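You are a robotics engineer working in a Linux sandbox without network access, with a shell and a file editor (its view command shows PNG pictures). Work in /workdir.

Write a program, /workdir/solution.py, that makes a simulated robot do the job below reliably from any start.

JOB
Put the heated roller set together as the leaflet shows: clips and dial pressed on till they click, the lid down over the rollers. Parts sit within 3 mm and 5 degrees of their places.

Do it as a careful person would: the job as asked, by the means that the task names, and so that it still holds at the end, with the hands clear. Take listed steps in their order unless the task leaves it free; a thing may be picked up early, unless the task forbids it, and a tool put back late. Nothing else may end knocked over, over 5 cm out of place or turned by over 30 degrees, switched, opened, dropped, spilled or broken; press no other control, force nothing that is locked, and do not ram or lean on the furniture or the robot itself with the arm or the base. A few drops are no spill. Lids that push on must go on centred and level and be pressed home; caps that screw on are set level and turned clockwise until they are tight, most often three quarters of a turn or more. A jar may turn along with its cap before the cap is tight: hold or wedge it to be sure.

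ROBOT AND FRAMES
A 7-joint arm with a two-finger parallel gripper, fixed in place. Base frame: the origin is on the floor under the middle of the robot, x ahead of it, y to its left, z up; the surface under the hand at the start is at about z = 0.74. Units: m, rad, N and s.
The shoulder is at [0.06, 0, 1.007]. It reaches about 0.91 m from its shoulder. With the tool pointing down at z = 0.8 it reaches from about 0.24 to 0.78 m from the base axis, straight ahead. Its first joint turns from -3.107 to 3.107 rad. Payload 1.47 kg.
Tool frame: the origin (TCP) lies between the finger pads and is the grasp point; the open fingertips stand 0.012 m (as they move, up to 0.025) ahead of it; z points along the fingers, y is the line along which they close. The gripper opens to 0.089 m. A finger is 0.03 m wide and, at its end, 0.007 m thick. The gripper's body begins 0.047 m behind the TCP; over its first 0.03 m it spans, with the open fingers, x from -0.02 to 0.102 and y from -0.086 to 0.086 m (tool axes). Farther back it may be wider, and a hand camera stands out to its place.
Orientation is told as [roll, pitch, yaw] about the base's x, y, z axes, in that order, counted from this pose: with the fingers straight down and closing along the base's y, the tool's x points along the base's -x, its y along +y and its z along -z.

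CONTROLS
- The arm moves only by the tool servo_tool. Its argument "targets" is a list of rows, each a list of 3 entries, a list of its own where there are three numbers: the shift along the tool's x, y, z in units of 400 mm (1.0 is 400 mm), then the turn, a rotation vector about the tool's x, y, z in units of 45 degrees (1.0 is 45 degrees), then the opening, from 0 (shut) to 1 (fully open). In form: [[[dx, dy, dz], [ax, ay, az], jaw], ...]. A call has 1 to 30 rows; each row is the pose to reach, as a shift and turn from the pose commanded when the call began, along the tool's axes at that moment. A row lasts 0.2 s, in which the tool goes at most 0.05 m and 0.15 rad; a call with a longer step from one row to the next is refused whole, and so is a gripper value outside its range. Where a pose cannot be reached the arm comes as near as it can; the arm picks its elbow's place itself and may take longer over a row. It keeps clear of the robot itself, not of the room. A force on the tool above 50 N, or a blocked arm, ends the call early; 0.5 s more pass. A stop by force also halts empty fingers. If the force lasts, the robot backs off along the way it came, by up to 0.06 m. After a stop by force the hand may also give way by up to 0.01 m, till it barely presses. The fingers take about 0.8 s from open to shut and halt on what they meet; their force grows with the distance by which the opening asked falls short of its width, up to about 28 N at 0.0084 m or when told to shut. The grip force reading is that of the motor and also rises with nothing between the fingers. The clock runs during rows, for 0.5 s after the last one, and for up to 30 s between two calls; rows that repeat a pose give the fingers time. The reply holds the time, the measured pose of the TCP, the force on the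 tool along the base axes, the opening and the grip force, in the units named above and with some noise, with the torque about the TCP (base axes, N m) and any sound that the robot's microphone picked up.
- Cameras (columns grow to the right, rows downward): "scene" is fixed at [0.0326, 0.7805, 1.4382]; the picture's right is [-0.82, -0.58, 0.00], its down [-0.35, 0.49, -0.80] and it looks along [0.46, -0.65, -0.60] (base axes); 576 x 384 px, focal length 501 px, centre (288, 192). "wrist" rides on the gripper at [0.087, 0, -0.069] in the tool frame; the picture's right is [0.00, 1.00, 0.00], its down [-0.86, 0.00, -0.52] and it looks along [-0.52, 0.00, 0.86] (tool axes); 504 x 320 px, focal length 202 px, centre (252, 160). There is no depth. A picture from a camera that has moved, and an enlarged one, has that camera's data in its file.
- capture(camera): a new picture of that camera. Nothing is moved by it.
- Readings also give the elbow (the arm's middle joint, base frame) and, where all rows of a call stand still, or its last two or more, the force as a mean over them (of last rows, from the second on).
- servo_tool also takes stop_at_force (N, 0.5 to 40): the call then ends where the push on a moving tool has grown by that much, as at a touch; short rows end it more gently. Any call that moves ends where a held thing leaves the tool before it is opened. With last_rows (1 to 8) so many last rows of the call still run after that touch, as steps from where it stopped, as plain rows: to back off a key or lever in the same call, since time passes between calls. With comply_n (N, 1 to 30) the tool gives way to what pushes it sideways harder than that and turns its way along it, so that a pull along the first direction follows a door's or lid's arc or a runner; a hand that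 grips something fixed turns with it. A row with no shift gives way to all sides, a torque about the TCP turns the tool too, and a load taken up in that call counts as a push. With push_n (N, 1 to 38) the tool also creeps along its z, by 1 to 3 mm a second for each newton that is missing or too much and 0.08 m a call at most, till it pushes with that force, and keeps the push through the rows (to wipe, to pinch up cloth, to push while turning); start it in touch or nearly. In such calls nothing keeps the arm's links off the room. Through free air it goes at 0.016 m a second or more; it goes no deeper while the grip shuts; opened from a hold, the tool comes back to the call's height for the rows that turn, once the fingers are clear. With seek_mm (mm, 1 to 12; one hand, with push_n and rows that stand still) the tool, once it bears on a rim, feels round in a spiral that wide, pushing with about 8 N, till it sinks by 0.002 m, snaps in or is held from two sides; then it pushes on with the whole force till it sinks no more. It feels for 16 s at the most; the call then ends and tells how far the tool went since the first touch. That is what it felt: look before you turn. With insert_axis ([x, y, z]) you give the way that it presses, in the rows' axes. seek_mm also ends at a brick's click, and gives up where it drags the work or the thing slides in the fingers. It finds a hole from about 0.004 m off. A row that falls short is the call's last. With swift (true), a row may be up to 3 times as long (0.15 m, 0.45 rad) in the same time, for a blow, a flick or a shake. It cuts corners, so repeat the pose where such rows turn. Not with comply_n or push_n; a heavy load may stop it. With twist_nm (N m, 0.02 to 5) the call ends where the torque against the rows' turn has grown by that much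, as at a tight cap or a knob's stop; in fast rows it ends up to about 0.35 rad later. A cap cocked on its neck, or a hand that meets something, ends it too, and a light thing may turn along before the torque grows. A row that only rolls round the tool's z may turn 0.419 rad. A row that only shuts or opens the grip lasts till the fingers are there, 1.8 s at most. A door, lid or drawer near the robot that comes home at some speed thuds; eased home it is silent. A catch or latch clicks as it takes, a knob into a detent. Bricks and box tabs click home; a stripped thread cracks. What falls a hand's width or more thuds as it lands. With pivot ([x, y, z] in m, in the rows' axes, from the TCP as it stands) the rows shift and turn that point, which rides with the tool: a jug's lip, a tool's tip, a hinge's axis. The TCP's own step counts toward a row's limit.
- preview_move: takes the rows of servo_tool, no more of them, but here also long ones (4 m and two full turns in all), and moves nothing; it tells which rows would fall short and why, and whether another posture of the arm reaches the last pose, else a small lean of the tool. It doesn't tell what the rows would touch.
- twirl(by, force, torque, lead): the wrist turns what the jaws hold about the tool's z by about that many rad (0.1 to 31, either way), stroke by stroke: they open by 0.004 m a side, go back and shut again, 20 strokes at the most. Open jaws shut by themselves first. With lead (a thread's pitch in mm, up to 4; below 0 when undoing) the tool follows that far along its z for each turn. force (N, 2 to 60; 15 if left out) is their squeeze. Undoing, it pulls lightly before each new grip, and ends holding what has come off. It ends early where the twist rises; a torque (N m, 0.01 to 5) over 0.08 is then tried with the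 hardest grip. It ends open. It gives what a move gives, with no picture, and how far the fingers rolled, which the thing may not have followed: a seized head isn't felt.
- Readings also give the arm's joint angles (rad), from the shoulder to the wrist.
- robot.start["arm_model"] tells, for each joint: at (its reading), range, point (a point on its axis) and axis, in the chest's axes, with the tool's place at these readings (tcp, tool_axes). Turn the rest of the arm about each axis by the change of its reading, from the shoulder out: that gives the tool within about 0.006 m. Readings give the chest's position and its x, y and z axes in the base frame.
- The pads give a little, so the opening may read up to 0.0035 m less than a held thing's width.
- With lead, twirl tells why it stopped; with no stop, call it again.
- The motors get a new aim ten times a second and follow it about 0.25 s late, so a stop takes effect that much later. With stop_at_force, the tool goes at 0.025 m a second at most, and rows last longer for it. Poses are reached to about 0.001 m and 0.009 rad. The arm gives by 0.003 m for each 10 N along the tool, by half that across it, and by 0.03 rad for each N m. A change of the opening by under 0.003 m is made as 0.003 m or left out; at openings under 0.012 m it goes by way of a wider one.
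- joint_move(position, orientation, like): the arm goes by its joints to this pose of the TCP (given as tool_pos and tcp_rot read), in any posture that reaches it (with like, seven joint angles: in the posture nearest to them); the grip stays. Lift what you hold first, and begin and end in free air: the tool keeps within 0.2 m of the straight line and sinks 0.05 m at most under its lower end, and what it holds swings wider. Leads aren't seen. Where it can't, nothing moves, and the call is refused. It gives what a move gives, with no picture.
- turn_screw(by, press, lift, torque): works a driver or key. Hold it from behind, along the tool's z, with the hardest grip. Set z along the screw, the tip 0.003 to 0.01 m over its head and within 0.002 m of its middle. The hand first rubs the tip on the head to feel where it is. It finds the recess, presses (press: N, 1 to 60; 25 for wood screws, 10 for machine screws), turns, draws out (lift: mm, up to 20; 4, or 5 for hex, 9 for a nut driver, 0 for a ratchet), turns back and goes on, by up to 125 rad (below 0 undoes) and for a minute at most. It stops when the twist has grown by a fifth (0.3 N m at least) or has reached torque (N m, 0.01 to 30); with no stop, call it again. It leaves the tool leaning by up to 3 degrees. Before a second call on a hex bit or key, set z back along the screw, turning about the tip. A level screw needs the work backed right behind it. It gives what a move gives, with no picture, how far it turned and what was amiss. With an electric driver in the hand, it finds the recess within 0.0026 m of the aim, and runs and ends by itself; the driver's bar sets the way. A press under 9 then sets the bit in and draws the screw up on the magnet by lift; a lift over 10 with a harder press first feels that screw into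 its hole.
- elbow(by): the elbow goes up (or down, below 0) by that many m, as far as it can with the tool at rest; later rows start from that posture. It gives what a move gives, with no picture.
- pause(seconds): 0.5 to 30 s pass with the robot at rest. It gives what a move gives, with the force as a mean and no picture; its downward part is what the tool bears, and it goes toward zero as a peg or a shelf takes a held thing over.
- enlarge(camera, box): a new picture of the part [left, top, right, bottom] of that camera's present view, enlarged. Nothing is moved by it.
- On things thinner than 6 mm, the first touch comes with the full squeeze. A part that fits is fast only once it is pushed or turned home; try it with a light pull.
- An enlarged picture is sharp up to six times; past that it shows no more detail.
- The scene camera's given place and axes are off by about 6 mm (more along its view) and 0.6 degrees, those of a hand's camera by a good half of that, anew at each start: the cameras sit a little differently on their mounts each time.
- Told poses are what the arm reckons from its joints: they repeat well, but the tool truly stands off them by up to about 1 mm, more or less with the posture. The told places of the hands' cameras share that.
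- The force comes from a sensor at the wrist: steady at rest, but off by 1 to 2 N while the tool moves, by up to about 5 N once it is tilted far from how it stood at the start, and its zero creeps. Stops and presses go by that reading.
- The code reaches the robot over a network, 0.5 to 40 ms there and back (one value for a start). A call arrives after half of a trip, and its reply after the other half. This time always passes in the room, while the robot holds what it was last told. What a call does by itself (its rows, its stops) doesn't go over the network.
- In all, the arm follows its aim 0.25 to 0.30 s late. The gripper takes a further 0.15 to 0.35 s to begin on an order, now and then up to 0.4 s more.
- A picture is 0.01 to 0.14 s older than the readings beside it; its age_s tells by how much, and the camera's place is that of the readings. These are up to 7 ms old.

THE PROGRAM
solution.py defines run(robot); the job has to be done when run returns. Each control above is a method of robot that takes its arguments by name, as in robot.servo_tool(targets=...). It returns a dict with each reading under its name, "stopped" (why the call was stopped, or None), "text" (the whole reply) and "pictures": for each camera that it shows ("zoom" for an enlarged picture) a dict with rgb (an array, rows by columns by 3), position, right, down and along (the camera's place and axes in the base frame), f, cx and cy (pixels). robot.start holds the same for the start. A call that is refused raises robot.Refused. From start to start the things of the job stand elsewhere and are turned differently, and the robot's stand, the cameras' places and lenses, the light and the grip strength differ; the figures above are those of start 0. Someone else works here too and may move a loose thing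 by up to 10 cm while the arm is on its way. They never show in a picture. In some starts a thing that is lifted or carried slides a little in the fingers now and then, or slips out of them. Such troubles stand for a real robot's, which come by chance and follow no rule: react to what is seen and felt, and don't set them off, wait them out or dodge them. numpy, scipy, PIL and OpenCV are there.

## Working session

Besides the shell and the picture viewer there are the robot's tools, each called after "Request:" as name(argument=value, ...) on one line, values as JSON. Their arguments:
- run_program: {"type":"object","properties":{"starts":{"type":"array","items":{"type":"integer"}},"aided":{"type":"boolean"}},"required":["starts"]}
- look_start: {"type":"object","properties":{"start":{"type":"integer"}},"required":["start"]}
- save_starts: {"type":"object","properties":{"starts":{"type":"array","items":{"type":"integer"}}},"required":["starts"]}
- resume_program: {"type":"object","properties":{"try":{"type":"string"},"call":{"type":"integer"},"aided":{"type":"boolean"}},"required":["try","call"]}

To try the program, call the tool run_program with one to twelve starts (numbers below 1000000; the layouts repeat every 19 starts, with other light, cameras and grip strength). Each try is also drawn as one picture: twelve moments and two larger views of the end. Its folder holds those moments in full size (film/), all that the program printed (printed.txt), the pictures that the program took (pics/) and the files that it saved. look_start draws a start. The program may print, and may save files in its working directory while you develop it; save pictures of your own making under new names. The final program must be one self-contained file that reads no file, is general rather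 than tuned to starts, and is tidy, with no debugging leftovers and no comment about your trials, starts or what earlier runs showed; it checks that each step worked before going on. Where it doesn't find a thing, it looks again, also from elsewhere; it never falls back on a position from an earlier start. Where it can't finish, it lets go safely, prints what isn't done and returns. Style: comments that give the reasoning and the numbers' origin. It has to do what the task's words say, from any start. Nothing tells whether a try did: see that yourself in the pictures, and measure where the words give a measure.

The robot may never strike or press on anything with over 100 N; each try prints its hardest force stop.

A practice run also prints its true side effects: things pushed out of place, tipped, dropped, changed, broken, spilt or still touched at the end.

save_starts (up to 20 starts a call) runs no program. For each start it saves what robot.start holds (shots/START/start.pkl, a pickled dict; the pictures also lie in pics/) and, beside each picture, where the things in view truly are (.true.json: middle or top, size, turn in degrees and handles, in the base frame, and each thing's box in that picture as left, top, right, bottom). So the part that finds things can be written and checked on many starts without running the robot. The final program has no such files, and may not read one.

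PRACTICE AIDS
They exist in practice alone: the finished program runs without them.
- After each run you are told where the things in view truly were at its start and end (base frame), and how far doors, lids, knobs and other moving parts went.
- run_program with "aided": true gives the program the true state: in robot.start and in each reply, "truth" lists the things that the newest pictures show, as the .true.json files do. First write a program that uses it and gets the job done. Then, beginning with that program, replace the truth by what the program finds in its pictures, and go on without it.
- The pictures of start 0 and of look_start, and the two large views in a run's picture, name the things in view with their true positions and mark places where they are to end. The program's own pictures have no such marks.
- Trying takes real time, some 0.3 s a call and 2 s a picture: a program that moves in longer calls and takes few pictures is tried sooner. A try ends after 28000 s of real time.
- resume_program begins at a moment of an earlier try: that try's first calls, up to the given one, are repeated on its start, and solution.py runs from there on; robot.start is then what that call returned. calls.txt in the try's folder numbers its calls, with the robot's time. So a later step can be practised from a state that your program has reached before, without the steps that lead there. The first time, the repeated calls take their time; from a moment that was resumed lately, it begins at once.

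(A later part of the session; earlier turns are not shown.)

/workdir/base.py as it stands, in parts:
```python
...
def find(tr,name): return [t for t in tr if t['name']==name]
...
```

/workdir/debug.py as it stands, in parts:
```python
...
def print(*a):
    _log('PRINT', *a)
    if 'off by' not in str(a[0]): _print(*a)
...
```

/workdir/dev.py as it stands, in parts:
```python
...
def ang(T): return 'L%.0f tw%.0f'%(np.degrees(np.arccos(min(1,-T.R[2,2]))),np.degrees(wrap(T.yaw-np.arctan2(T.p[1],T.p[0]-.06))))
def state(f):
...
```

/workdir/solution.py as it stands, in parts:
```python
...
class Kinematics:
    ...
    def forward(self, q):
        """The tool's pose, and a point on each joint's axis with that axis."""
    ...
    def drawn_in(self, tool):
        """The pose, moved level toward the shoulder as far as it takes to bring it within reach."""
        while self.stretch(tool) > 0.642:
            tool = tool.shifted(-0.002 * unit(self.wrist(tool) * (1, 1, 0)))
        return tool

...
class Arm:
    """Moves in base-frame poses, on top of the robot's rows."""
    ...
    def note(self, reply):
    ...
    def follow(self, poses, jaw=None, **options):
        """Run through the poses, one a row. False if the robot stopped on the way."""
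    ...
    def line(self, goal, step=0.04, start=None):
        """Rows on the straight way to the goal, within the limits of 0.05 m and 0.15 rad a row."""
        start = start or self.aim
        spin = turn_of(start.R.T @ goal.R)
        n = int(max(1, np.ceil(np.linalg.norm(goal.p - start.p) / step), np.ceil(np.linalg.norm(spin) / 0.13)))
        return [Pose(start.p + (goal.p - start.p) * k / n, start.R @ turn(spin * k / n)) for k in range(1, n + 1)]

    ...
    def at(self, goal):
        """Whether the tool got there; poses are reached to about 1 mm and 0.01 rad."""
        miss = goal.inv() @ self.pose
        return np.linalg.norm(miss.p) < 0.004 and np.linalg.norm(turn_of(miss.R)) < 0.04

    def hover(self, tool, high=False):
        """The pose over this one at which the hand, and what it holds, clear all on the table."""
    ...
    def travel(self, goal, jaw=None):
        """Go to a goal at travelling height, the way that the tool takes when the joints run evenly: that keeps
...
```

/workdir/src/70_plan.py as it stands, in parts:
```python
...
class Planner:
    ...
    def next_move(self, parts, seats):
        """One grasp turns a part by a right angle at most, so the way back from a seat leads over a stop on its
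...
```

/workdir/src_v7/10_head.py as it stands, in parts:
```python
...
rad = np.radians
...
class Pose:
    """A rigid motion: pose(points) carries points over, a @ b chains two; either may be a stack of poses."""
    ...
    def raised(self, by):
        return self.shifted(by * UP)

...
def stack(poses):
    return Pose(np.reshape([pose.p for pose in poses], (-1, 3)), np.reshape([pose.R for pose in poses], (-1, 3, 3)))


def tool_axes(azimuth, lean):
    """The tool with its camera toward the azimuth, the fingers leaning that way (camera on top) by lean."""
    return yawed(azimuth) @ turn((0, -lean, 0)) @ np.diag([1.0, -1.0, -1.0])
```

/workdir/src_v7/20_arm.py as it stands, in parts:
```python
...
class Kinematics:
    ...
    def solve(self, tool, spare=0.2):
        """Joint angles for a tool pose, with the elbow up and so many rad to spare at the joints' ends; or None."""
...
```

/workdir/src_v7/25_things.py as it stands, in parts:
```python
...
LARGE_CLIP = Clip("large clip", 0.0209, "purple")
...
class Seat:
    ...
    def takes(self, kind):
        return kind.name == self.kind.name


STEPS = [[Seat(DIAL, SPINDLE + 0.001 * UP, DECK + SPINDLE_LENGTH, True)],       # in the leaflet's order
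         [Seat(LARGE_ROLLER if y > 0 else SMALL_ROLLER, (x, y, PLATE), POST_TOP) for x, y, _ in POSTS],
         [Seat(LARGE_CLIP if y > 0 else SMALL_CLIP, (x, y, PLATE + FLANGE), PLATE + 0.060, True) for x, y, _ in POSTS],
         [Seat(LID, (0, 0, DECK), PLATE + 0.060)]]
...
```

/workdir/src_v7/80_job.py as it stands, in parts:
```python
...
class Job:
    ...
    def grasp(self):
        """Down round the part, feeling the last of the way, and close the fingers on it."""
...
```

```bash
cd /workdir && cat src/20_arm.py
```

```text
# ---------------------------------------------------------------- the arm

FULL_OPENING = 0.089
HEADROOM = 0.125                                # the tallest thing, the lid on its board, is 0.110 m high
TOOL_AT_ZERO = np.diag([-1.0, 1.0, -1.0])       # the tool's axes at roll = pitch = yaw = 0
CAMERA = Pose((0.087, 0, -0.069),               # the hand camera on the tool: columns right, down, along
              np.array([[0, -0.8544, -0.5196], [1, 0, 0], [0, -0.5196, 0.8544]]))
LOOK_DOWN = np.arctan2(0.5196, 0.8544)          # the lean at which that camera looks straight down


class Kinematics:
    """The arm model that the robot gives at the start."""

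    def __init__(self, start):
        model = start["arm_model"]
        chest = Pose(start["chest position"], np.array(start["chest axes"]).T)
        self.at = np.array(model["at"])
        self.low, self.high = np.array(model["range"]).T
        self.points = chest(model["point"])
        self.axes = unit(np.array(model["axis"]) @ chest.R.T)
        self.tool = chest @ Pose(model["tcp"], Rotation.from_matrix(np.array(model["tool_axes"]).T).as_matrix())
        self.shoulder = self.points[1]

    def forward(self, q):
        """The tool's pose, and a point on each joint's axis with that axis."""
        R, t = np.eye(3), np.zeros(3)
        points, axes = np.empty((7, 3)), np.empty((7, 3))
        for i in range(7):
            points[i], axes[i] = R @ self.points[i] + t, R @ self.axes[i]
            R = R @ turn(self.axes[i] * (q[i] - self.at[i]))
            t = points[i] - R @ self.points[i]
        return Pose(t, R) @ self.tool, points, axes

    def wrist(self, tool):
        """The point of the tool's axis, 0.247 m behind the TCP, that the last joint turns in; from the shoulder."""
        return tool.p - 0.247 * tool.R[..., 2] - self.shoulder

    def stretch(self, tool):
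        """Least distance from the shoulder to the wrist joint, which lies 0.076 m aside of that point."""
        wrist = self.wrist(tool)
        along = (wrist * tool.R[..., 2]).sum(-1)
        return np.hypot(np.sqrt(np.abs((wrist ** 2).sum(-1) - along ** 2)) - 0.076, along)

    def reaches(self, tool):
        """Upper arm and forearm add up to 0.649 m; the elbow is kept from locking and from folding up."""
        return np.abs(self.stretch(tool) - 0.428) < 0.208

    def drawn_in(self, tool):
        """The pose, moved level toward the shoulder as far as it takes to bring it within reach."""
        while self.stretch(tool) > 0.642:
            tool = tool.shifted(-0.002 * unit(self.wrist(tool) * (1, 1, 0)))
        return tool

    def solve(self, tool, spare=0.2):
        """Joint angles for a tool pose, with the elbow up and so many rad to spare at the joints' ends; or None."""
        if self.stretch(tool) > 0.643:
            return None
        wrist = self.wrist(tool)
        q = np.array([np.arctan2(wrist[1], wrist[0]), 0.2, 0, 1.8, 0, 1.2, 0])
        q[6] = np.clip(turn_of(self.forward(q)[0].R.T @ tool.R)[2], -2.7, 2.7)
        for step in range(70):
            now, points, axes = self.forward(q)
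            miss = np.r_[tool.p - now.p, 0.3 * turn_of(tool.R @ now.R.T)]
            if step > 5 and np.linalg.norm(miss) < 3e-4:
                return q
            J = np.vstack([np.cross(axes, now.p - points).T, 0.3 * axes.T])
            back = J.T @ np.linalg.inv(J @ J.T + 1e-4 * np.eye(6))
            dq = back @ miss
            if step < 15:                       # the spare freedom goes into keeping the elbow on top
                dq += (np.eye(7) - back @ J)[:, 2] * -q[2]
            q = np.clip(q + dq * min(1, 0.4 / max(np.abs(dq).max(), 1e-9)), self.low + spare, self.high - spare)
        return None


class Arm:
    """Moves in base-frame poses, on top of the robot's rows."""

    def __init__(self, robot):
        self.robot = robot
        self.kin = Kinematics(robot.start)
        self.clicked = False                    # set by a click, cleared by the pop of a catch that lets go
        self.held = None                        # the thing in the fingers, in tool axes
        self.note(robot.start)
        self.aim = self.pose                    # rows count from the pose last commanded, not the one read
        self.jaw = self.opening
        self.table = 0.74                       # as told; it is measured along with the camera's mount
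        self.headroom = HEADROOM
        self.relief = None                      # gives lower heights for travel, while all things' places are known
        self.tare = self.force                  # the force reading in free air
        self.target = self.pose                 # where it last set out for

    def note(self, reply):
        self.pose = Pose(reply["tool_pos"], Rotation.from_euler("xyz", reply["tcp_rot"]).as_matrix() @ TOOL_AT_ZERO)
        self.q = np.array(reply["joint angles"])
        self.opening = reply["opening"]
        self.force = np.array(reply["ft_force"])
        self.stopped = reply["stopped"]
        for sound in re.findall("snap|click|pop", str(reply.get("heard"))):
            self.clicked = sound != "pop"

    def follow(self, poses, jaw=None, **options):
        """Run through the poses, one a row. False if the robot stopped on the way."""
        if jaw is not None:
            self.jaw = float(np.clip(jaw, 0, FULL_OPENING))
        for first in range(0, len(poses), 30):
            batch = poses[first:first + 30]
            steps = [self.aim.inv() @ pose for pose in batch]
            rows = [[(s.p / 0.4).tolist(), (turn_of(s.R) / rad(45)).tolist(), self.jaw / FULL_OPENING] for s in steps]
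            self.note(self.robot.servo_tool(targets=rows, **options))
            self.aim = self.pose if self.stopped else batch[-1]
            if "left the tool" in str(self.stopped):
                self.drop()
                if not options:                 # nothing was held: the tips came off a thing that they pressed on
                    return self.move(poses[-1], 0.025)
            if self.stopped:
                return False
        return True

    def drop(self):
        """The fingers are found empty."""
        lost, self.held = self.held, None
        if lost:
            raise Trouble(f"the {lost.kind.name} slipped out of the fingers")

    def line(self, goal, step=0.04, start=None):
        """Rows on the straight way to the goal, within the limits of 0.05 m and 0.15 rad a row."""
        start = start or self.aim
        spin = turn_of(start.R.T @ goal.R)
        n = int(max(1, np.ceil(np.linalg.norm(goal.p - start.p) / step), np.ceil(np.linalg.norm(spin) / 0.13)))
        return [Pose(start.p + (goal.p - start.p) * k / n, start.R @ turn(spin * k / n)) for k in range(1, n + 1)]

    def move(self, goal, step=0.04, rest=0, **options):
        return self.follow(self.line(goal, step) + [goal] * rest, **options)

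    def grip(self, opening):
        self.follow([self.aim], jaw=opening)

    def settle(self):
        """A call returns while the tool still creeps, and a picture is older than its readings: wait for rest."""
        for _ in range(4):
            before = self.pose
            self.note(self.robot.pause(seconds=0.5))
            if np.linalg.norm(self.pose.p - before.p) < 0.0007:
                break
        self.aim = self.pose                    # in free air; this takes out what stops and sag have left
        self.tare = self.force

    def at(self, goal):
        """Whether the tool got there; poses are reached to about 1 mm and 0.01 rad."""
        miss = goal.inv() @ self.pose
        return np.linalg.norm(miss.p) < 0.004 and np.linalg.norm(turn_of(miss.R)) < 0.04

    def hover(self, tool, high=False):
        """The pose over this one at which the hand, and what it holds, clear all on the table."""
        points, least = hand_at(tool, 0.02), self.table + self.headroom
        if self.held:
            wrist = tool((0, 0, -0.26)) + 0.08 * BALL
            points = np.vstack([points, tool(self.held.corners()), wrist])
            if self.relief and not high:
                least = self.relief(points)
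        return self.kin.drawn_in(tool.raised(max(0, (least - points[:, 2]).max())))

    def rise(self):
        """Straight up to the height for travel."""
        goal = self.hover(self.aim)
        if np.linalg.norm(goal.p - self.aim.p) > 0.003:
            rows = [self.kin.drawn_in(row) for row in self.line(goal, 0.025)]
            if not self.follow(rows):
                raise Trouble(f"stopped on the way up ({self.stopped})")

    def lower(self, goal, jaw=None):
        """Over the goal first, then straight down to it through free air, and to rest there."""
        over = Pose((*goal.p[:2], max(self.aim.p[2], goal.p[2])), goal.R)
        rows = self.line(self.kin.drawn_in(over), 0.025) + [self.kin.drawn_in(over)]
        if not self.follow(rows + [self.kin.drawn_in(row) for row in self.line(goal, 0.02, over)], jaw):
            raise Trouble(f"stopped on the way down ({self.stopped})")
        self.settle()
        if not self.at(goal):
            raise Trouble("the arm falls short of the pose")

    def feel(self, goal, force, **options):
        """Over the goal, then down to it slowly till something pushes back. True if nothing did."""
        over = Pose((*goal.p[:2], self.aim.p[2]), goal.R)
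        return self.follow(self.line(over) + self.line(goal, 0.004, over), stop_at_force=force, **options)

    def seek(self):
        """What is held bears on a rim: feel round for the hole and sink into it. Returns where the tool would
        stand without the side load that this leaves; the arm gives by 0.15 mm for each newton of it."""
        self.follow([self.aim] * 2, seek_mm=4, push_n=9, insert_axis=(-UP @ self.aim.R).tolist())
        self.aim = self.pose
        return self.pose.p[:2] + 0.00015 * (self.force - self.tare)[:2]

    def push(self, home, force):
        """Push toward the pose home, harder in stages, till something clicks, the force is reached or the tool
        slides 4 mm past. Returns the greatest force. The arm gives by 0.3 to 1 mm a newton and drifts outward
        by a fifth of that; aiming inward keeps the push straight."""
        way = 0.2 * unit((self.kin.shoulder - home.p) * (1, 1, 0)) - UP
        aim, felt = Pose((*home.p[:2], self.pose.p[2]), home.R), [0]
        while not self.clicked and felt[-1] < force and len(felt) < 14 and self.pose.p[2] > home.p[2] - 0.004:
            aim = aim.shifted(way * max(0.0004 * (force - felt[-1]), 0.002))
            if not self.move(aim, 0.003):
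                break
            felt.append((self.force - self.tare)[2])
        self.move(Pose((*home.p[:2], self.pose.p[2]), home.R))
        return max(felt)

    def is_fast(self):
        """Whether what is held stays down under a light pull: 2.5 mm of the arm's give are about 4 N."""
        rest = Pose((*self.aim.p[:2], self.pose.p[2]), self.aim.R)
        self.move(rest.raised(0.0025), rest=2)
        stayed = self.pose.p[2] < rest.p[2] + 0.0012
        self.move(rest)
        return stayed

    def travel(self, goal, jaw=None):
        """Go to a goal at travelling height, the way that the tool takes when the joints run evenly: that keeps
        them off their ends. Where this way sags, or with a part in hand, the tool is led along over it in rows."""
        self.target = goal
        self.rise()
        if jaw is not None and abs(jaw - self.jaw) > 0.001:
            self.grip(jaw)
        q = self.kin.solve(goal)
        if q is None:
            raise Trouble("no posture reaches the pose")
        n = int(np.ceil(max(np.linalg.norm(goal.p - self.aim.p) / 0.03, np.abs(q - self.q).max() / 0.1, 2)))
        way = [self.kin.forward(self.q + (q - self.q) * k / n)[0] for k in range(1, n)]
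        over = [self.hover(pose) for pose in way]
        if self.held or max(high.p[2] - low.p[2] for high, low in zip(over, way)) > 0.005 or not self.swing(goal, q):
            rows, heights = [self.aim], stack(over).p[:, 2]
            for k, pose in enumerate(over):     # it climbs a row early and sinks a row late, by 0.02 m a row
                height = (heights - 0.02 * np.maximum(np.abs(np.arange(n - 1) - k) - 1, 0)).max()
                rows += self.line(self.kin.drawn_in(pose.raised(height - heights[k])), 0.048, rows[-1])
            if not self.follow(rows[1:] + self.line(goal, 0.03, rows[-1])):
                raise Trouble(f"stopped on the way ({self.stopped})")
            if np.abs(self.q - q).max() > 0.8:  # the elbow has wandered; by its joints the tool may sag 0.05 m
                high = self.kin.drawn_in(self.hover(goal, True).raised(0.06))
                self.move(high)
                self.swing(high, q)
                self.move(goal)
        if not self.at(goal):
            self.settle()
            if not (self.move(goal, rest=1) and self.at(goal)):
                raise Trouble("the arm falls short of the pose")

    def swing(self, goal, q):
        """Go by the joints, into the posture nearest to q. False if the robot declines."""
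        angles = Rotation.from_matrix(goal.R @ TOOL_AT_ZERO).as_euler("xyz")
        try:
            self.note(self.robot.joint_move(position=goal.p.tolist(), orientation=angles.tolist(), like=q.tolist()))
        except self.robot.Refused:
            return False
        self.aim = self.pose if self.stopped else goal
        if "left the tool" in str(self.stopped):
            self.drop()
        elif self.stopped:
            raise Trouble(f"stopped on the way ({self.stopped})")
        return not self.stopped
```

```bash
cd /workdir && sed -n 1,200p debug.py | cut -c1-200 | head -120; sed -n '845,862p' runs/034_start92/calls.txt; ls runs/034_start92/film runs/034_start92/pics | head -40
```

```text
# ======================================================== DEBUG HARNESS (never in the final file)
import time as _time, traceback as _tb, pickle as _pk
np.set_printoptions(precision=4, suppress=True, linewidth=200)
_LOG = open('log.txt', 'w'); _N = [0]; _TRUTH = []; _CALLS = [0]; _LAST = [None]
def _log(*a):
    _LOG.write(f'[{_CALLS[0]}] ' + ' '.join(str(x) for x in a) + '\n'); _LOG.flush()
_print = print
def print(*a):
    _log('PRINT', *a)
    if 'off by' not in str(a[0]): _print(*a)
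_SEEN = []
def _draw(view, things, tag):
    im = np.clip(view.rgb, 0, 255).astype(np.uint8).copy()
    im[~view.open] = im[~view.open] // 2 + np.array([0, 0, 40], np.uint8)
    for t in things:
        for u in visible_outline(t, view)[1]: cv2.circle(im, tuple(np.round(u).astype(int).tolist()), 0, (0, 255, 0), -1)
    cv2.putText(im, f'{_CALLS[0]} {tag}', (3, 14), 0, 0.5, (255, 255, 0), 1)
    cv2.imwrite(f'v{_CALLS[0]:04d}.jpg', im[..., ::-1], [1, 92])
def _dump(v): return dict(rgb=np.clip(v.rgb + 0.5, 0, 255).astype(np.uint8), p=v.told.p, R=v.told.R, f=v.f, c=v.centre, o=v.opening)
def _ang(T): return 'L%.0f tw%.0f' % (np.degrees(np.arccos(min(1, -T.R[2, 2]))), np.degrees(wrap(T.yaw - np.arctan2(T.p[1], T.p[0] - .06))))
def _diff(a, b): return f'{np.round((a.middle - b.middle) * 1000, 1)}mm {np.round(np.degrees(turn_of(a.pose.R @ b.pose.R.T)), 1)}deg'
_refit = Job.refit
def _refit2(self, guesses, view, others=(), **k):
    r = _refit(self, guesses, view, others, **k); where = 'hand' if self.arm.held else 'look'
    _log(f'  {where} {r.kind.name} q{r.quality:.2f}', _diff(r, guesses[0]), r.middle); _draw(view, [r], f'{where} q{r.quality:.2f}')
    _pk.dump(dict(view=_dump(view), mount=(self.eye.mount.p, self.eye.mount.R), white=self.scene.white, kind=r.kind.name, guess=(guesses[0].pose.p, guesses[0].pose.R), where=where,
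                  others=[(o.kind.name, o.pose.p, o.pose.R) for o in others], truth=list(_TRUTH)), open(f'r{_CALLS[0]:04d}.pkl', 'wb'))
    return r
Job.refit = _refit2
_fit = fit
def fit(thing, views, *a, **k):
    r = _fit(thing, views, *a, **k)
    if isinstance(thing.kind, Warmer) and len(views) == 1:
        _log(f'  warmer q{r.quality:.2f}', _diff(r, thing), r.pose.p, '%.1f' % np.degrees(r.pose.yaw))
        if len(views) == 1: _draw(views[0], [r], f'warmer q{r.quality:.2f}')
    return r
def _recent(n=40):
    out = []
    for c, T in _SEEN[::-1]:
        if c > _CALLS[0] - n: out += [t for t in T if not any(o['name'] == t['name'] and np.linalg.norm(np.subtract(o['centre'], t['centre'])) < 0.003 for o in out)]
    return out
def _verdict(T):
    W = [t for t in T if t['name'] == 'roller warmer'][0]; R = yawed(rad(W['yaw'])); W0 = Pose(np.array([*W['centre'][:2], 0.74]) + R @ (0, 0.0225, 0), R); bad = []
    for seat in sum(STEPS, []):
        name = {'dial': 'heat dial', 'lid': 'warmer lid'}.get(seat.kind.name, seat.kind.name.replace('clip', 'roller clip'))
        off = {'large clip': 0.0039, 'small clip': 0.003}.get(seat.kind.name, 0)
        want = (W0 @ seat.pose)((0, off, seat.kind.height / 2)); c = [t for t in T if t['name'] == name]
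        t = min(c, key=lambda t: np.linalg.norm(t['centre'] - want), default=None)
        if t is None: bad.append(name + '?'); continue
        d = np.linalg.norm(t['centre'] - want); a = 0 if name.endswith('roller') else np.degrees(wrap(rad(t['yaw'] - W['yaw']) * (1 + (seat.kind is LID))) / (1 + (seat.kind is LID)))
        if d > 0.0022 or abs(a) > 3.1 or t['tilt'] > 2: bad.append(f'{name} {np.round((t["centre"] - want) * 1000)} {a:.0f}deg tilt{t["tilt"]}')
    return bad
_leave = Job.leave
def _leave2(self):
    _leave(self)
    if _SEEN:
        try:
            R = tool_axes(0, rad(25)); self.arm.travel(self.arm.kin.drawn_in(Pose(self.scene.warmer.p + (-0.03, 0, 0.4) - R @ CAMERA.p, R)), jaw=FULL_OPENING)
            self.arm.robot.capture(camera='wrist'); self.arm.robot.capture(camera='scene'); _log('VERDICT', _verdict(_recent(2)) or 'OK')
        except Exception as e: _log('VERDICT failed', repr(e))
Job.leave = _leave2
_stock = Scene.take_stock
def _stock2(self, views):
    _stock(self, views); _log('STOCK missing', dict(self.missing()), 'loose', len(self.loose), 'table %.4f' % self.arm.table, 'mount', self.eye.mount.p, 'minq %.2f' % min([t.quality for t in self.loos
    _pk.dump(dict(survey=[_dump(v) for v in views], mount=(self.eye.mount.p, self.eye.mount.R), warmer=(self.warmer.p, self.warmer.R), table=self.arm.table, truth=_recent(),
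                  filled=[[s in self.filled for s in st] for st in STEPS], loose=[(o.kind.name, o.pose.p, o.pose.R) for o in self.loose]), open(f's{_CALLS[0]:04d}.pkl', 'wb'))
Scene.take_stock = _stock2
_next = Planner.next_move
def _T(t): return (t.kind.name + '!' * (isinstance(t.kind, Clip) and len(t.kind.twins) == 1), t.pose.p, t.pose.R)
def _next2(self, parts, seats):
    sc = self.scene
    _pk.dump(dict(mount=(sc.eye.mount.p, sc.eye.mount.R), table=sc.arm.table, white=sc.white, far=sc.far, warmer=(sc.warmer.p, sc.warmer.R), ground=sc.ground.__dict__,
                  filled=[[s in sc.filled for s in st] for st in STEPS], loose=[_T(t) for t in sc.loose], start=sc.arm.robot.start, aim=(sc.arm.aim.p, sc.arm.aim.R), jaw=sc.arm.jaw), open(f'm{_CALLS[0
    t = _time.process_time(); m = _next(self, parts, seats)
    if m: _log(f'MOVE {_T(m.part)[0]} {m.part.middle} st{m.part.stance} cost {m.cost:.1f} m{self.margin} {_ang(m.part.pose @ m.grasp.tool)} w{m.grasp.width:.3f} -> {"seat" if m.goal.seat else "table"}
    return m
Planner.next_move = _next2
_feel = Arm.feel
def _feel2(self, goal, force, **o):
    r = _feel(self, goal, force, **o)
    _log(f'  feel {force} free={r} off {np.round((self.pose.p - goal.p) * 1000, 1)} F {np.round(self.force, 1)} o{self.opening:.4f} click={self.clicked}'); return r
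Arm.feel = _feel2
_KINDS = {k.name: k for k in (DIAL, LID, LARGE_ROLLER, SMALL_ROLLER, LARGE_CLIP, SMALL_CLIP)}
_KINDS.update({k.name + '!': k.tried for k in (LARGE_CLIP, SMALL_CLIP)})
def _restore(sc, d):
    sc.eye.mount = Pose(*d['mount']); sc.arm.table = d['table']; sc.white = d['white']; sc.far = d['far']; sc.warmer = Pose(*d['warmer']); sc.calibrated = True
    sc.ground = Ground.__new__(Ground); sc.ground.__dict__.update(dict(front=0.23,heap_tops=0*d['ground']['tops'],heap_gaps=1+0*d['ground']['tops'])); sc.ground.__dict__.update(d['ground'])
    sc.filled = [s for st, fl in zip(STEPS, d['filled']) for s, f in zip(st, fl) if f]; sc.loose = [Thing(_KINDS[n], Pose(p, R)) for n, p, R in d['loose']]
    sc.lid_place = ([t.pose for t in sc.loose if t.kind is LID] + [None])[0]
_push = Arm.push
def _push2(self, touch, force):
    _follow = self.follow; out = []
    def f(*a, **k):
        r = _follow(*a, **k); out.append(f'{"" if r else "STOP "}{(self.pose.p - touch.p)[2] * 1000:.1f}/{(self.force - self.tare)[2]:.0f}'); return r
    self.follow = f
    try: r = _push(self, touch, force)
    finally: del self.follow
    _log(f'  push {force}', ' '.join(out), f'g{_LAST[0]["grip_force"]} click={self.clicked}'); return r
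Arm.push = _push2
_fast = Arm.is_fast
def _fast2(self):
    z = self.pose.p[2]; _follow = self.follow; out = []
    def f(*a, **k):
        r = _follow(*a, **k); out.append(f'{(self.pose.p[2] - z) * 1000:.1f}/{(self.force - self.tare)[2]:.0f}'); return r
    self.follow = f
    try: r = _fast(self)
    finally: del self.follow
    _log('  PULL', r, *out); return r
Arm.is_fast = _fast2
_seek = Arm.seek
def _seek2(self):
    p = self.pose.p; _follow = self.follow; out = []
    def f(*a, **k):
        r = _follow(*a, **k); out.append(f'{np.round((self.pose.p - p) * 1000, 1)} F{np.round(self.force, 0)}' + (' TEXT ' + _LAST[0]['text'].replace('\n', ' ')[:0] + str(_LAST[0]['stopped'])[18:70] i
    self.follow = f
    try: r = _seek(self)
    finally: del self.follow
    _log('  SEEK', ' | '.join(out), np.round((r - p[:2]) * 1000, 1)); return r
845 1254.9 s servo_tool
846 1255.9 s pause
847 1255.9 s enlarge
848 1257.9 s servo_tool
849 1258.9 s pause
850 1261.6 s servo_tool
851 1263.5 s servo_tool
852 1264.4 s servo_tool
853 1270.5 s servo_tool
854 1271.5 s servo_tool
855 1272.7 s servo_tool
856 1273.8 s pause
857 1274.7 s servo_tool
858 1275.7 s pause
859 1275.7 s enlarge
860 1276.9 s servo_tool
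861 1277.9 s pause
862 1279.4 s servo_tool
runs/034_start92/film:
00_0s.png
01_81s.png
02_118s.png
03_189s.png
04_297s.png
05_537s.png
06_757s.png
07_1069s.png
08_1316s.png
09_1633s.png
10_1922s.png
11_2168s.png

runs/034_start92/pics:
1007_zoom.json
1007_zoom.png
1016_zoom.json
1016_zoom.png
1025_zoom.json
1025_zoom.png
1035_zoom.json
1035_zoom.png
1044_zoom.json
1044_zoom.png
1046_zoom.json
1046_zoom.png
1058_zoom.json
1058_zoom.png
1059_zoom.json
1059_zoom.png
1060_zoom.json
1060_zoom.png
1061_zoom.json
1061_zoom.png
1065_zoom.json
1065_zoom.png
1066_zoom.json
1066_zoom.png
1067_zoom.json
```

```bash
cd /workdir && sed -n '822,845p' runs/034_start92/calls.txt | tr '\n' ';'; echo; sed -n '120,200p' debug.py | cut -c1-260; cat dev.py | cut -c1-220
```

```text
822 1209.2 s servo_tool;823 1213.3 s joint_move;824 1214.3 s pause;825 1214.3 s enlarge;826 1216.1 s servo_tool;827 1217.1 s pause;828 1219.8 s servo_tool;829 1221.7 s servo_tool;830 1223.0 s servo_tool;831 1228.8 s servo_tool;832 1231.0 s servo_tool;833 1232.6 s servo_tool;834 1233.6 s pause;835 1233.7 s enlarge;836 1235.0 s servo_tool;837 1236.0 s pause;838 1237.8 s servo_tool;839 1239.0 s servo_tool;840 1240.5 s servo_tool;841 1242.9 s servo_tool;842 1249.4 s servo_tool;843 1250.4 s servo_tool;844 1253.9 s joint_move;845 1254.9 s servo_tool;
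    _log('  SEEK', ' | '.join(out), np.round((r - p[:2]) * 1000, 1)); return r
Arm.seek = _seek2
_rf = Job.roller_follows
def _rf2(self, roller):
    global fit
    old = fit; Q = []
    def fit(t, v, *a, **k): r = old(t, v, *a, **k); Q.append(r); V[:] = v; return r
    V = []
    try: r = _rf(self, roller)
    finally: fit = old
    _log('  FOLLOWS' if r else '  stays', [round(q.quality, 2) for q in Q], [round(q.pose.p[2], 4) for q in Q]); _draw(V[0], Q[:1], 'follow'); return r
Job.roller_follows = _rf2
_sf = Planner.still_fits
def _sf2(self, part, tool, width):
    r = _sf(self, part, tool, width)
    if not r: _log('  NOFIT', np.array(self.scene.clearance(hand_at(tool, width + 0.007), part.middle)), self.kin.solve(tool) is not None)
    return r
Planner.still_fits = _sf2
_gap = find_gap
def find_gap(view, white, clip):
    a = _gap(view, white, clip)
    tr = [t for t in _TRUTH if 'clip' in t['name'] and np.hypot(*(np.array(t['centre']) - clip.pose.p)[:2]) < 0.012]
    _log(f'  gap {clip.kind.name} {clip.pose.p[:2]}', a is not None and round(np.degrees(a), 1), 'yaw %.1f' % np.degrees(clip.pose.yaw + (a or 0)), [(t['yaw'], t['tilt']) for t in tr])
    _draw(view, [clip], f'gap {a}')
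    _pk.dump(dict(view=_dump(view), mount=(view.told.inv() @ view.camera).__dict__, white=white, kind=clip.kind.name, guess=(clip.pose.p, clip.pose.R), truth=list(_TRUTH)), open(f'g{_CALLS[0]:04d}.pkl', 'wb'))
    return a
_w = Job.work; _SAME = []
def _w2(self):
    try: _w(self)
    except Trouble as t:
        _SAME.append((str(t), len(self.scene.filled)))
        if (_SAME[-1][0].startswith('no ') or 'lid' in _SAME[-1][0]) and _SAME[-3:] == _SAME[-1:] * 3: _log('PRINT Looking again GIVEUP', t); return
        raise
    except (ValueError, IndexError): _log('PRINT CRASH', _tb.format_exc()); raise
Job.work = _w2
_run = run
def run(robot):
    _start = robot.start
    if _start['t'] > 0:
        import os
        words = open('/workdir/resume.txt').read().split(); d = _pk.load(open(words[0], 'rb')); _start = dict(d['start']); _start.update({k: v for k, v in robot.start.items() if k not in ('pictures', 'arm_model', 'chest position', 'chest axes')})
        _survey = Scene.survey
        def once(self):
            Scene.survey = _survey; _restore(self, d); 
            if len(words) > 1: self.loose = []; self.arm.settle(); _survey(self)
            else: self.arm.aim = Pose(*d['aim']); self.arm.jaw = d['jaw']
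        Scene.survey = once
    class Spy:
        start = _start; Refused = robot.Refused
        def __getattr__(s, n):
            def f(**k):
                _CALLS[0] += 1
                try: r = getattr(robot, n)(**k); _LAST[0] = r
                except robot.Refused as e: _log('  REFUSED', n, str(e)[:150]); raise
                if r.get('truth'): _TRUTH[:] = r['truth']; _SEEN.append((_CALLS[0], r['truth']))
                if r.get('heard') and r['heard'] != 'snap': _log('  HEARD', r['heard'])
                if r.get('stopped') and 'stop_at_force' not in k and 'seek_mm' not in k: _log('  STOPPED', r['stopped'], r.get('ft_force'))
                return r
            return f
    t = _time.time()
    try: _run(Spy())
    except BaseException: _log(_tb.format_exc()); _print(_tb.format_exc()[-600:])
    _log('real %.0f cpu %.0f' % (_time.time() - t, _time.process_time()))
import glob,pickle,time,sys
import numpy as np
np.set_printoptions(precision=4,suppress=True,linewidth=170)
exec(''.join(open(f).read() for f in sorted(glob.glob('/workdir/src/*.py'))))
def load(d,mount=None): return View(d['rgb'],Pose(d['p'],d['R']),d['f'],d['c'],mount or Pose(),d['o'])
def data(s):
    return pickle.load(open(sorted(glob.glob(f'/workdir/runs/*_start{s}/data.pkl'))[-1],'rb'))
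def sheet(ims,cols,out='pics/a.png',scale=1):
    h=max(i.shape[0] for i in ims); w=max(i.shape[1] for i in ims); rows=-(-len(ims)//cols)
    W=np.zeros((h*rows,w*cols,3),np.uint8)
    for j,im in enumerate(ims):
        if im.ndim==2: im=np.dstack([im]*3)
        W[(j//cols)*h:(j//cols)*h+im.shape[0],(j%cols)*w:(j%cols)*w+im.shape[1]]=im
    if scale!=1: W=cv2.resize(W,None,fx=scale,fy=scale,interpolation=cv2.INTER_AREA)
    cv2.imwrite(out,W[...,::-1])
KINDS={k.name:k for k in (DIAL,LID,LARGE_ROLLER,SMALL_ROLLER,LARGE_CLIP,SMALL_CLIP)}; KINDS.update({k.name+'!':k.tried for k in (LARGE_CLIP,SMALL_CLIP)})
def ang(T): return 'L%.0f tw%.0f'%(np.degrees(np.arccos(min(1,-T.R[2,2]))),np.degrees(wrap(T.yaw-np.arctan2(T.p[1],T.p[0]-.06))))
def state(f):
    d=pickle.load(open(f,'rb'))
    class R: start=d['start']
    job=Job(R); sc=job.scene
    sc.eye.mount=Pose(*d['mount']); sc.arm.table=d['table']; sc.white=d['white']; sc.far=d['far']; sc.warmer=Pose(*d['warmer']); sc.calibrated=True
    sc.ground=Ground.__new__(Ground); sc.ground.__dict__.update(dict(front=0.23,heap_tops=0*d['ground']['tops'],heap_gaps=1+0*d['ground']['tops'])); sc.ground.__dict__.update(d['ground'])
    sc.filled=[s for st,fl in zip(STEPS,d['filled']) for s,f in zip(st,fl) if f]; sc.loose=[Thing(KINDS[n],Pose(p,r)) for n,p,r in d['loose']]
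    return job
```

View /workdir/runs/034_start92/film/08_1316s.png

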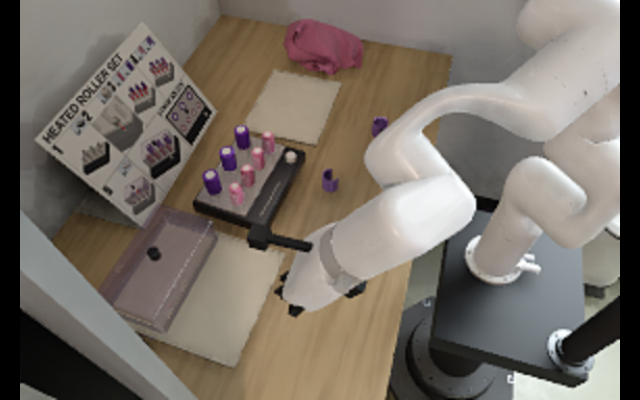

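```bash
cd /workdir && grep -c REFUSED runs/03[034]*/log.txt | grep -v ':0'; cat > t_r3.py <<'E'
from dev import *
for f,kind,mid in (('m0281',LARGE_CLIP,0),('m0483',LARGE_CLIP,0),('m0503',LARGE_CLIP,0)):
    job=state(f'runs/034_start92/{f}.pkl'); sc=job.scene; pl=job.planner; arm=job.arm; kin=arm.kin
    seats=[s for s in STEPS[2] if s not in sc.filled]
    parts=[p for p in sc.loose if any(s.takes(p.kind) for s in seats)]
    m=pl.next_move(parts,seats)
    a=m.part.pose@m.grasp.tool; b=m.goal.pose@m.grasp.tool
    print(f,ang(a),a.p,ang(b),b.p)
    print(kin.solve(a.raised(0.05)),kin.solve(b.raised(0.05)),sep='\n')
print(kin.low,kin.high)
E
timeout 550 python3 t_r3.py
```

```text
runs/030_start86/log.txt:1
runs/033_start96/log.txt:1
runs/034_start92/log.txt:3
m0281 L30 tw-101 [ 0.5174 -0.2831  0.7746] L60 tw72 [0.4322 0.2404 0.7722]
[-0.7392  0.4319  0.0108  1.9538  0.705   0.8861  1.0876]
[ 0.1258  0.3538  0.0179  2.2827  1.1999  1.1666 -2.5907]
m0483 L30 tw22 [ 0.7098 -0.4367  0.7795] L31 tw44 [0.4759 0.0079 0.7705]
[-0.6437  0.9716  0.0327  1.159   0.3354  0.5504 -0.6611]
[-0.0477 -0.0055 -0.0025  2.6085  1.1971  0.4176 -1.9258]
m0503 L50 tw74 [ 0.4471 -0.2169  0.7699] L40 tw53 [0.428  0.2723 0.7693]
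[-0.8775  0.2886  0.0128  2.2927  1.0924  1.0303 -2.4751]
[ 0.856   0.5607 -0.0026  1.7592 -0.4414  1.403  -0.5105]
[-3.0543 -2.0246 -3.0543 -0.0524 -3.0543 -1.6581 -3.0543] [3.0543 2.0595 3.0543 3.1591 3.0543 3.1067 3.0543]
```

```bash
cd /workdir; grep -l " elbow" runs/*/calls.txt | head; python3 - <<'E'
import glob,re
# how often does a joint_move happen with a part in hand: servo, joint_move, servo then pause/enlarge
for r in ('030','033'):
    for f in sorted(glob.glob(f'/workdir/runs/{r}*/log.txt')):
        L=open(f).read()
        i=L.find('REFUSED')
        if i>0: print(f); print(L[max(0,i-420):i+400])
E
```

```text
/workdir/runs/030_start86/log.txt
-0.1  5.4] F [-1.5  0.9  6.9] o0.0414 click=False
[529]   push 22 1.2/11 0.2/15 0.4/2 g27.5 click=True
[531] MOVE small clip [ 0.7389 -0.3969  0.7586] st0 cost 3.5 m0.004 L30 tw25 w0.044 -> table [ 0.4644 -0.1156  0.7511] up0 L29 tw-32 6s
[535]   look small clip q0.74 [0.  0.5 0.2]mm [ 0.5 -0.   1. ]deg [ 0.7389 -0.3964  0.7588]
[538]   feel 6 free=True off [-0.2  0.  -0.5] F [0.4 0.3 0.3] o0.0577 click=True
[543]   REFUSED joint_move it found no way there; nothing moved
[546]   hand small clip q0.98 [ 1.6 -1.2  2.4]mm [ 0.1 -0.1  0.2]deg [ 0.4816 -0.1014  0.7876]
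[549]   feel 3 free=False off [ 0.  -0.1 10.5] F [0.4 0.  0.8] o0.0440 click=True
[551] MOVE small clip [ 0.48   -0.1     0.7511] st0 cost 1.9 m0.004 L50 tw59 w0.032 -> table [ 0.44   -0.208   0.7851] up-1 L40 tw-59 1s
[558]   look small clip q0.73 
/workdir/runs/033_start96/log.txt
lick=False
[450] MOVE small clip! [0.593  0.0316 0.8116] st-1 cost 2.9 m0.004 L50 tw-4 w0.032 -> table [ 0.44   -0.034   0.7563] up0 L40 tw-84 7s
[454]   look small clip q0.94 [-1.4  0.2  1.7]mm [ 0.3  0.4 -0.7]deg [0.5916 0.0318 0.8133]
[457]   feel 6 free=True off [0.  0.1 0.2] F [ 0.7  0.5 -0.4] o0.0455 click=False
[461]   stays [np.float64(0.99), np.float64(0.42)] [np.float64(0.7853), np.float64(0.8204)]
[466]   REFUSED joint_move it found no way there; nothing moved
[469]   hand small clip q0.99 [-0.  -1.5 -0.2]mm [-0.5 -0.4  0.1]deg [ 0.44   -0.0135  0.8432]
[472]   feel 3 free=False off [0.  0.5 7.5] F [-0.7 -1.3 -0.5] o0.0317 click=False
[474] MOVE small clip! [ 0.44   -0.012   0.7563] st0 cost 1.1 m0.004 L35 tw91 w0.032 -> seat [0.593  0.0316 0.7896] up1 L55 tw-4 0s
[482]   look small clip q0.95 [0.6
```

```bash
cd /workdir && cat > exp_elbow.py <<'E'

def run(robot):
    np.set_printoptions(precision=2, suppress=True, linewidth=200)
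    arm = Arm(robot); kin = arm.kin; log = open('log.txt', 'w'); rng = np.random.default_rng(1)
    def P(x, y, lean, tw):
        R = tool_axes(np.arctan2(y, x - 0.06) + rad(tw), rad(lean))
        return arm.hover(Pose((x, y, 0.77), R)).raised(0.01)
    pairs = [((.5174, -.283, 30, -101), (.432, .24, 60, 72)), ((.71, -.437, 30, 22), (.436, -.2276, 31, -17)), ((.447, -.217, 50, 74), (.428, .272, 40, 53)),
             ((.71, -.437, 30, 22), (.436, -.2276, -31, -17)), ((.447, -.217, 50, 74), (.428, .272, -40, 53)), ((.5174, -.283, -30, -101), (.432, .24, 60, 72)), ((.593, .03, 50, -4), (.44, -.034, 40, -84)), ((.593, .03, 50, -4), (.44, -.034, -40, -84))]
    for _ in range(70):
        pairs.append(tuple((rng.uniform(.4, .68), rng.uniform(-.35, .3), rng.choice((-30, -15, 0, 30, 40, 50, 55)), rng.uniform(-100, 100)) for _ in range(2)))
    for a, b in pairs:
        A, B = P(*a), P(*b); qa, q = kin.solve(A, 0.3), kin.solve(B, 0.3)
        if qa is None or q is None: continue
        try:
            arm.travel(A)
        except Trouble as t:
            log.write(f'  start trouble {t}\n'); continue
        q0 = arm.q
        n = int(np.ceil(max(np.linalg.norm(B.p - arm.aim.p) / 0.03, np.abs(q - arm.q).max() / 0.1, 2)))
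        way = [kin.forward(arm.q + (q - arm.q) * k / n)[0] for k in range(1, n)]
        over = [arm.hover(p) for p in way]
        rows, heights = [arm.aim], stack(over).p[:, 2]
        for k, pose in enumerate(over):
            height = (heights - 0.02 * np.maximum(np.abs(np.arange(n - 1) - k) - 1, 0)).max()
            rows += arm.line(kin.drawn_in(pose.raised(height - heights[k])), 0.048, rows[-1])
        ok = arm.follow(rows[1:] + arm.line(B, 0.03, rows[-1]))
        d = np.abs(arm.q - q).max()
        log.write(f'{np.array(a)} {np.array(b)} startdev {np.abs(q0-qa).max():.2f} dev {d:.2f} at {arm.at(B)} {arm.stopped}\n')
        if d > 0.5:
            log.write(f'    plan {q} elbow {kin.forward(q)[1][3]}\n    real {arm.q} elbow {kin.forward(arm.q)[1][3]}\n')
            try:
                t0 = robot.pause(seconds=0.5)['t']
                r = robot.elbow(by=0.3); arm.note(r)
                log.write(f'    elbw {arm.q} elbow {np.array(r["elbow"])} dev {np.abs(arm.q - q).max():.2f} dt {r["t"] - t0:.1f} at {arm.at(B)} {arm.stopped} | {r["text"][:120]!r}\n')
            except robot.Refused as e:
                log.write(f'    refused {e}\n')
        log.flush()
E
cat src/*.py exp_elbow.py > solution.py; grep -n "def tool_axes" -A6 src/10_head.py
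```

```text
89:def tool_axes(azimuth, lean):
90-    """The tool with its camera toward the azimuth, the fingers leaning that way (camera on top) by lean."""
91-    return yawed(azimuth) @ turn((0, -lean, 0)) @ np.diag([1.0, -1.0, -1.0])
```

Request:
run_program(starts=[92], aided=true)

```text
start 92: the program ran to its end; ended at 731 s after 217 calls; force stops 0; side effects: none; picture: runs/035_start92/film.png
truly, at the start (base frame, m): roller warmer middle [0.664, -0.044, 0.786], turned -95.0 degrees; large roller middle [0.565, 0.367, 0.778], turned -39.0 degrees; large roller middle [0.411, 0.079, 0.77], turned -34.0 degrees; large roller middle [0.636, 0.253, 0.778], turned -93.0 degrees; small roller middle [0.478, 0.297, 0.77], turned -174.0 degrees; small roller middle [0.44, 0.162, 0.77], turned 148.0 degrees; small roller middle [0.642, 0.313, 0.778], turned 15.0 degrees; small roller middle [0.815, 0.027, 0.77], turned 117.0 degrees; warmer lid middle [0.751, 0.248, 0.799], turned -93.0 degrees; large roller clip middle [0.509, -0.307, 0.757], turned 100.0 degrees; large roller clip middle [0.592, -0.35, 0.765], turned -62.0 degrees; large roller clip middle [0.717, -0.437, 0.765], turned -12.0 degrees; small roller clip middle [0.388, -0.308, 0.753], turned 143.0 degrees; small roller clip middle [0.708, -0.247, 0.761], turned 46.0 degrees; small roller clip middle [0.681, -0.368, 0.761], turned -53.0 degrees; small roller clip middle [0.646, -0.302, 0.761], turned -76.0 degrees
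truly, at the end (base frame, m): roller warmer middle [0.664, -0.044, 0.786], turned -95.0 degrees; large roller middle [0.565, 0.367, 0.778], turned -39.0 degrees; large roller middle [0.411, 0.079, 0.77], turned -34.0 degrees; large roller middle [0.636, 0.253, 0.778], turned -93.0 degrees; small roller middle [0.478, 0.297, 0.77], turned -174.0 degrees; small roller middle [0.44, 0.162, 0.77], turned 148.0 degrees; small roller middle [0.642, 0.313, 0.778], turned 15.0 degrees; small roller middle [0.815, 0.027, 0.77], turned 117.0 degrees; warmer lid middle [0.751, 0.248, 0.799], turned -93.0 degrees; large roller clip middle [0.509, -0.307, 0.757], turned 100.0 degrees; large roller clip middle [0.592, -0.35, 0.765], turned -62.0 degrees; large roller clip middle [0.717, -0.437, 0.765], turned -12.0 degrees; small roller clip middle [0.388, -0.308, 0.753], turned 143.0 degrees; small roller clip middle [0.708, -0.247, 0.761], turned 46.0 degrees; small roller clip middle [0.681, -0.368, 0.761], turned -53.0 degrees; small roller clip middle [0.646, -0.302, 0.761], turned -76.0 degrees
```

```bash
cd /workdir && grep -c dev runs/035_start92/log.txt; grep -B1 -A2 "plan" runs/035_start92/log.txt | cut -c1-230 | head -70; grep -v "^    " runs/035_start92/log.txt | awk '{for(i=1;i<=NF;i++) if($i=="dev") printf "%s ", $(i+1)}'; grep -c False runs/035_start92/log.txt
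```

```text
87
[   0.52   -0.28   30.   -101.  ] [ 0.43  0.24 60.   72.  ] startdev 0.02 dev 0.87 at True None
    plan [ 0.12  0.15  0.01  2.3   1.13  1.25 -2.42] elbow [0.16 0.01 1.29]
    real [-0.71  0.23  0.88  2.32  1.02  1.11 -2.35] elbow [ 0.16 -0.03  1.29]
    elbw [-0.71  0.23  0.88  2.32  1.02  1.11 -2.35] elbow [ 0.16 -0.03  1.28] dev 0.87 dt 0.9 at True None | 't: 13.6\ntool_pos: [0.4318, 0.2402, 0.9012]\ntcp_rot: [-0.002, 1.05, -1.318]\nft_force: [0.0, 0.0, -0.1]\nwrist_torque:
--
[ 0.45 -0.22 50.   74.  ] [ 0.43  0.27 40.   53.  ] startdev 0.10 dev 0.65 at True None
    plan [ 0.42 -0.07  0.    2.45  1.05  0.74 -1.93] elbow [0.09 0.01 1.3 ]
    real [-0.23 -0.09  0.65  2.44  1.1   0.78 -1.96] elbow [0.08 0.03 1.3 ]
    elbw [-0.23 -0.09  0.65  2.44  1.1   0.78 -1.96] elbow [0.08 0.03 1.3 ] dev 0.65 dt 0.8 at True None | 't: 41.3\ntool_pos: [0.4276, 0.2723, 0.904]\ntcp_rot: [0.002, 0.698, -1.581]\nft_force: [0.1, 0.0, 0.1]\nwrist_torque: [0.0
--
[ 0.45 -0.22 50.   74.  ] [  0.43   0.27 -40.    53.  ] startdev 0.06 dev 0.51 at True None
    plan [ 0.86  0.44 -0.    1.69 -0.43  1.58 -0.58] elbow [0.17 0.13 1.25]
    real [ 0.45  0.49  0.51  1.67 -0.59  1.68 -0.45] elbow [0.21 0.1  1.24]
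    elbw [ 0.68  0.45  0.22  1.68 -0.5   1.62 -0.53] elbow [0.19 0.12 1.25] dev 0.22 dt 1.1 at True None | 't: 59.5\ntool_pos: [0.4285, 0.2718, 0.9039]\ntcp_rot: [-0.005, -0.7, -1.576]\nft_force: [-0.2, 0.1, -0.9]\nwrist_torque: [
--
[ 0.59  0.03 50.   -4.  ] [  0.44  -0.03  40.   -84.  ] startdev 0.25 dev 0.61 at True None
    plan [ 0.27 -0.08 -0.    2.41 -0.75  1.15  2.26] elbow [0.09 0.01 1.3 ]
    real [ 0.87 -0.09 -0.59  2.4  -0.79  1.18  2.29] elbow [ 0.09 -0.01  1.3 ]
    elbw [ 0.87 -0.09 -0.59  2.4  -0.79  1.18  2.29] elbow [ 0.09 -0.01  1.3 ] dev 0.61 dt 0.9 at True None | 't: 96.6\ntool_pos: [0.4403, -0.0334, 0.9042]\ntcp_rot: [0.005, 0.698, 1.59]\nft_force: [-0.2, 0.0, -0.7]\nwrist_torque:
[ 0.59  0.03 50.   -4.  ] [  0.44  -0.03 -40.   -84.  ] startdev 0.01 dev 1.36 at True None
    plan [-0.44  0.01  0.    2.29  0.65  1.26  0.78] elbow [ 0.11 -0.02  1.3 ]
    real [ 0.91  0.06 -1.35  2.29  0.7   1.3   0.74] elbow [ 0.12 -0.01  1.3 ]
    elbw [ 0.9   0.06 -1.35  2.29  0.7   1.3   0.74] elbow [ 0.12 -0.01  1.3 ] dev 1.36 dt 0.9 at True None | 't: 108.5\ntool_pos: [0.4399, -0.034, 0.9044]\ntcp_rot: [0.002, -0.698, 1.588]\nft_force: [0.1, 0.2, 0.2]\nwrist_torque:
--
[  0.6    0.19  55.   -56.96] [  0.58   0.17 -15.    92.73] startdev 0.39 dev 0.74 at True None
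    plan [ 0.42  0.33 -0.    1.82 -0.31  1.03 -1.36] elbow [0.19 0.06 1.27]
    real [-0.22  0.42  0.74  1.8  -0.6   1.13 -1.17] elbow [0.22 0.   1.26]
    elbw [-0.05  0.37  0.53  1.81 -0.51  1.09 -1.23] elbow [0.21 0.02 1.26] dev 0.53 dt 1.0 at True None | 't: 206.3\ntool_pos: [0.5795, 0.1728, 0.9036]\ntcp_rot: [0.002, -0.262, -1.201]\nft_force: [-0.2, 0.4, 0.0]\nwrist_torque: 
--
[ 0.62  0.16 40.   19.4 ] [ 0.66  0.1  50.    0.07] startdev 0.04 dev 0.80 at True None
    plan [ 0.16  0.31  0.01  2.35  0.   -0.39 -0.  ] elbow [0.2  0.02 1.27]
    real [-0.4   0.41  0.76  2.27  0.74 -0.46 -0.81] elbow [ 0.21 -0.03  1.26]
    elbw [-0.3   0.37  0.62  2.3   0.61 -0.43 -0.65] elbow [ 0.21 -0.01  1.26] dev 0.64 dt 1.0 at True None | 't: 312.9\ntool_pos: [0.6571, 0.0987, 0.9031]\ntcp_rot: [0.005, 0.871, -2.976]\nft_force: [0.3, 0.3, -0.6]\nwrist_torque
--
[ 0.67  0.06 50.    4.31] [ 0.49 -0.09 40.   88.19] startdev 0.20 dev 0.55 at True None
    plan [-0.53  0.11  0.    2.18  0.73  1.19 -2.25] elbow [ 0.13 -0.04  1.29]
    real [-1.06  0.12  0.56  2.2   0.68  1.14 -2.22] elbow [ 0.12 -0.06  1.29]
    elbw [-1.06  0.12  0.56  2.19  0.68  1.15 -2.21] elbow [ 0.12 -0.06  1.29] dev 0.55 dt 0.8 at True None | 't: 349.7\ntool_pos: [0.4861, -0.0929, 0.9045]\ntcp_rot: [0.004, 0.696, -1.817]\nft_force: [0.3, 0.3, 0.3]\nwrist_torque
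--
[ 0.42  0.28  0.   54.78] [  0.55   0.05  30.   -93.22] startdev 0.15 dev 0.60 at True None
    plan [ 0.31  0.24 -0.    1.97 -0.56  1.15  2.13] elbow [0.17 0.04 1.28]
    real [ 0.86  0.28 -0.61  1.98 -0.4   1.09  2.02] elbow [0.16 0.07 1.28]
    elbw [ 0.87  0.28 -0.61  1.99 -0.4   1.09  2.02] elbow [0.16 0.07 1.28] dev 0.60 dt 0.9 at True None | 't: 424.4\ntool_pos: [0.5477, 0.0473, 0.9041]\ntcp_rot: [0.002, 0.524, 1.613]\nft_force: [-0.3, 0.5, -0.4]\nwrist_torque: [
--
[  0.44   0.12  55.   -73.17] [  0.41  -0.24 -15.   -61.64] startdev 0.09 dev 0.62 at True None
    plan [-0.7   0.04  0.    2.18  0.24  1.09  0.84] elbow [ 0.11 -0.04  1.3 ]
    real [-0.08  0.05 -0.61  2.17  0.27  1.1   0.82] elbow [ 0.11 -0.03  1.3 ]
    elbw [-0.08  0.04 -0.62  2.17  0.27  1.09  0.82] elbow [ 0.11 -0.03  1.3 ] dev 0.62 dt 0.8 at True None | 't: 441.9\ntool_pos: [0.4128, -0.2365, 0.9032]\ntcp_rot: [0.0, -0.258, 1.477]\nft_force: [-0.2, 0.5, 0.6]\nwrist_torque:
--
[ 0.64 -0.08 40.   85.36] [  0.57  -0.27 -30.   -77.37] startdev 0.16 dev 0.66 at True None
    plan [-0.68  0.59  0.    1.44  0.49  1.36  1.  ] elbow [ 0.22 -0.13  1.22]
    real [-0.22  0.69 -0.66  1.4   0.84  1.53  0.83] elbow [ 0.27 -0.08  1.21]
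    elbw [-0.6   0.59 -0.1   1.43  0.54  1.38  0.97] elbow [ 0.23 -0.12  1.22] dev 0.11 dt 1.3 at True None | 't: 496.3\ntool_pos: [0.5741, -0.2744, 0.9049]\ntcp_rot: [-0.001, -0.52, 1.302]\nft_force: [-0.1, 0.5, 0.3]\nwrist_torqu
--
[ 0.48  0.27 40.   29.25] [  0.48   0.11  55.   -56.65] startdev 0.13 dev 0.59 at True None
    plan [ 0.64 -0.05 -0.    2.52 -1.29  0.98  2.31] elbow [0.09 0.02 1.3 ]
    real [ 0.04 -0.07  0.58  2.52 -1.27  0.95  2.3 ] elbow [0.08 0.03 1.3 ]
    elbw [ 0.04 -0.07  0.58  2.52 -1.27  0.95  2.3 ] elbow [0.08 0.03 1.3 ] dev 0.59 dt 0.8 at True None | 't: 642.5\ntool_pos: [0.478, 0.1121, 0.9021]\ntcp_rot: [-0.004, 0.958, 2.412]\nft_force: [-0.2, 0.9, -1.7]\nwrist_torque: [
0.87 0.50 0.65 0.17 0.51 0.12 0.61 1.36 0.29 0.12 0.08 0.01 0.29 0.21 0.08 0.24 0.10 0.74 0.35 0.06 0.47 0.01 0.01 0.34 0.24 0.30 0.27 0.80 0.03 0.02 0.11 0.55 0.40 0.26 0.04 0.01 0.11 0.16 0.60 0.10 0.62 0.07 0.10 0.48 0.38 0.41 0.66 0.34 0.02 0.38 0.48 0.13 0.35 0.14 0.06 0.39 0.35 0.19 0.27 0.01 0.16 0.02 0.10 0.59 0.15 0.33 0.13 0.03 0.08 0.46 0.11 0.15 0.13 0.13 0.03 0
```

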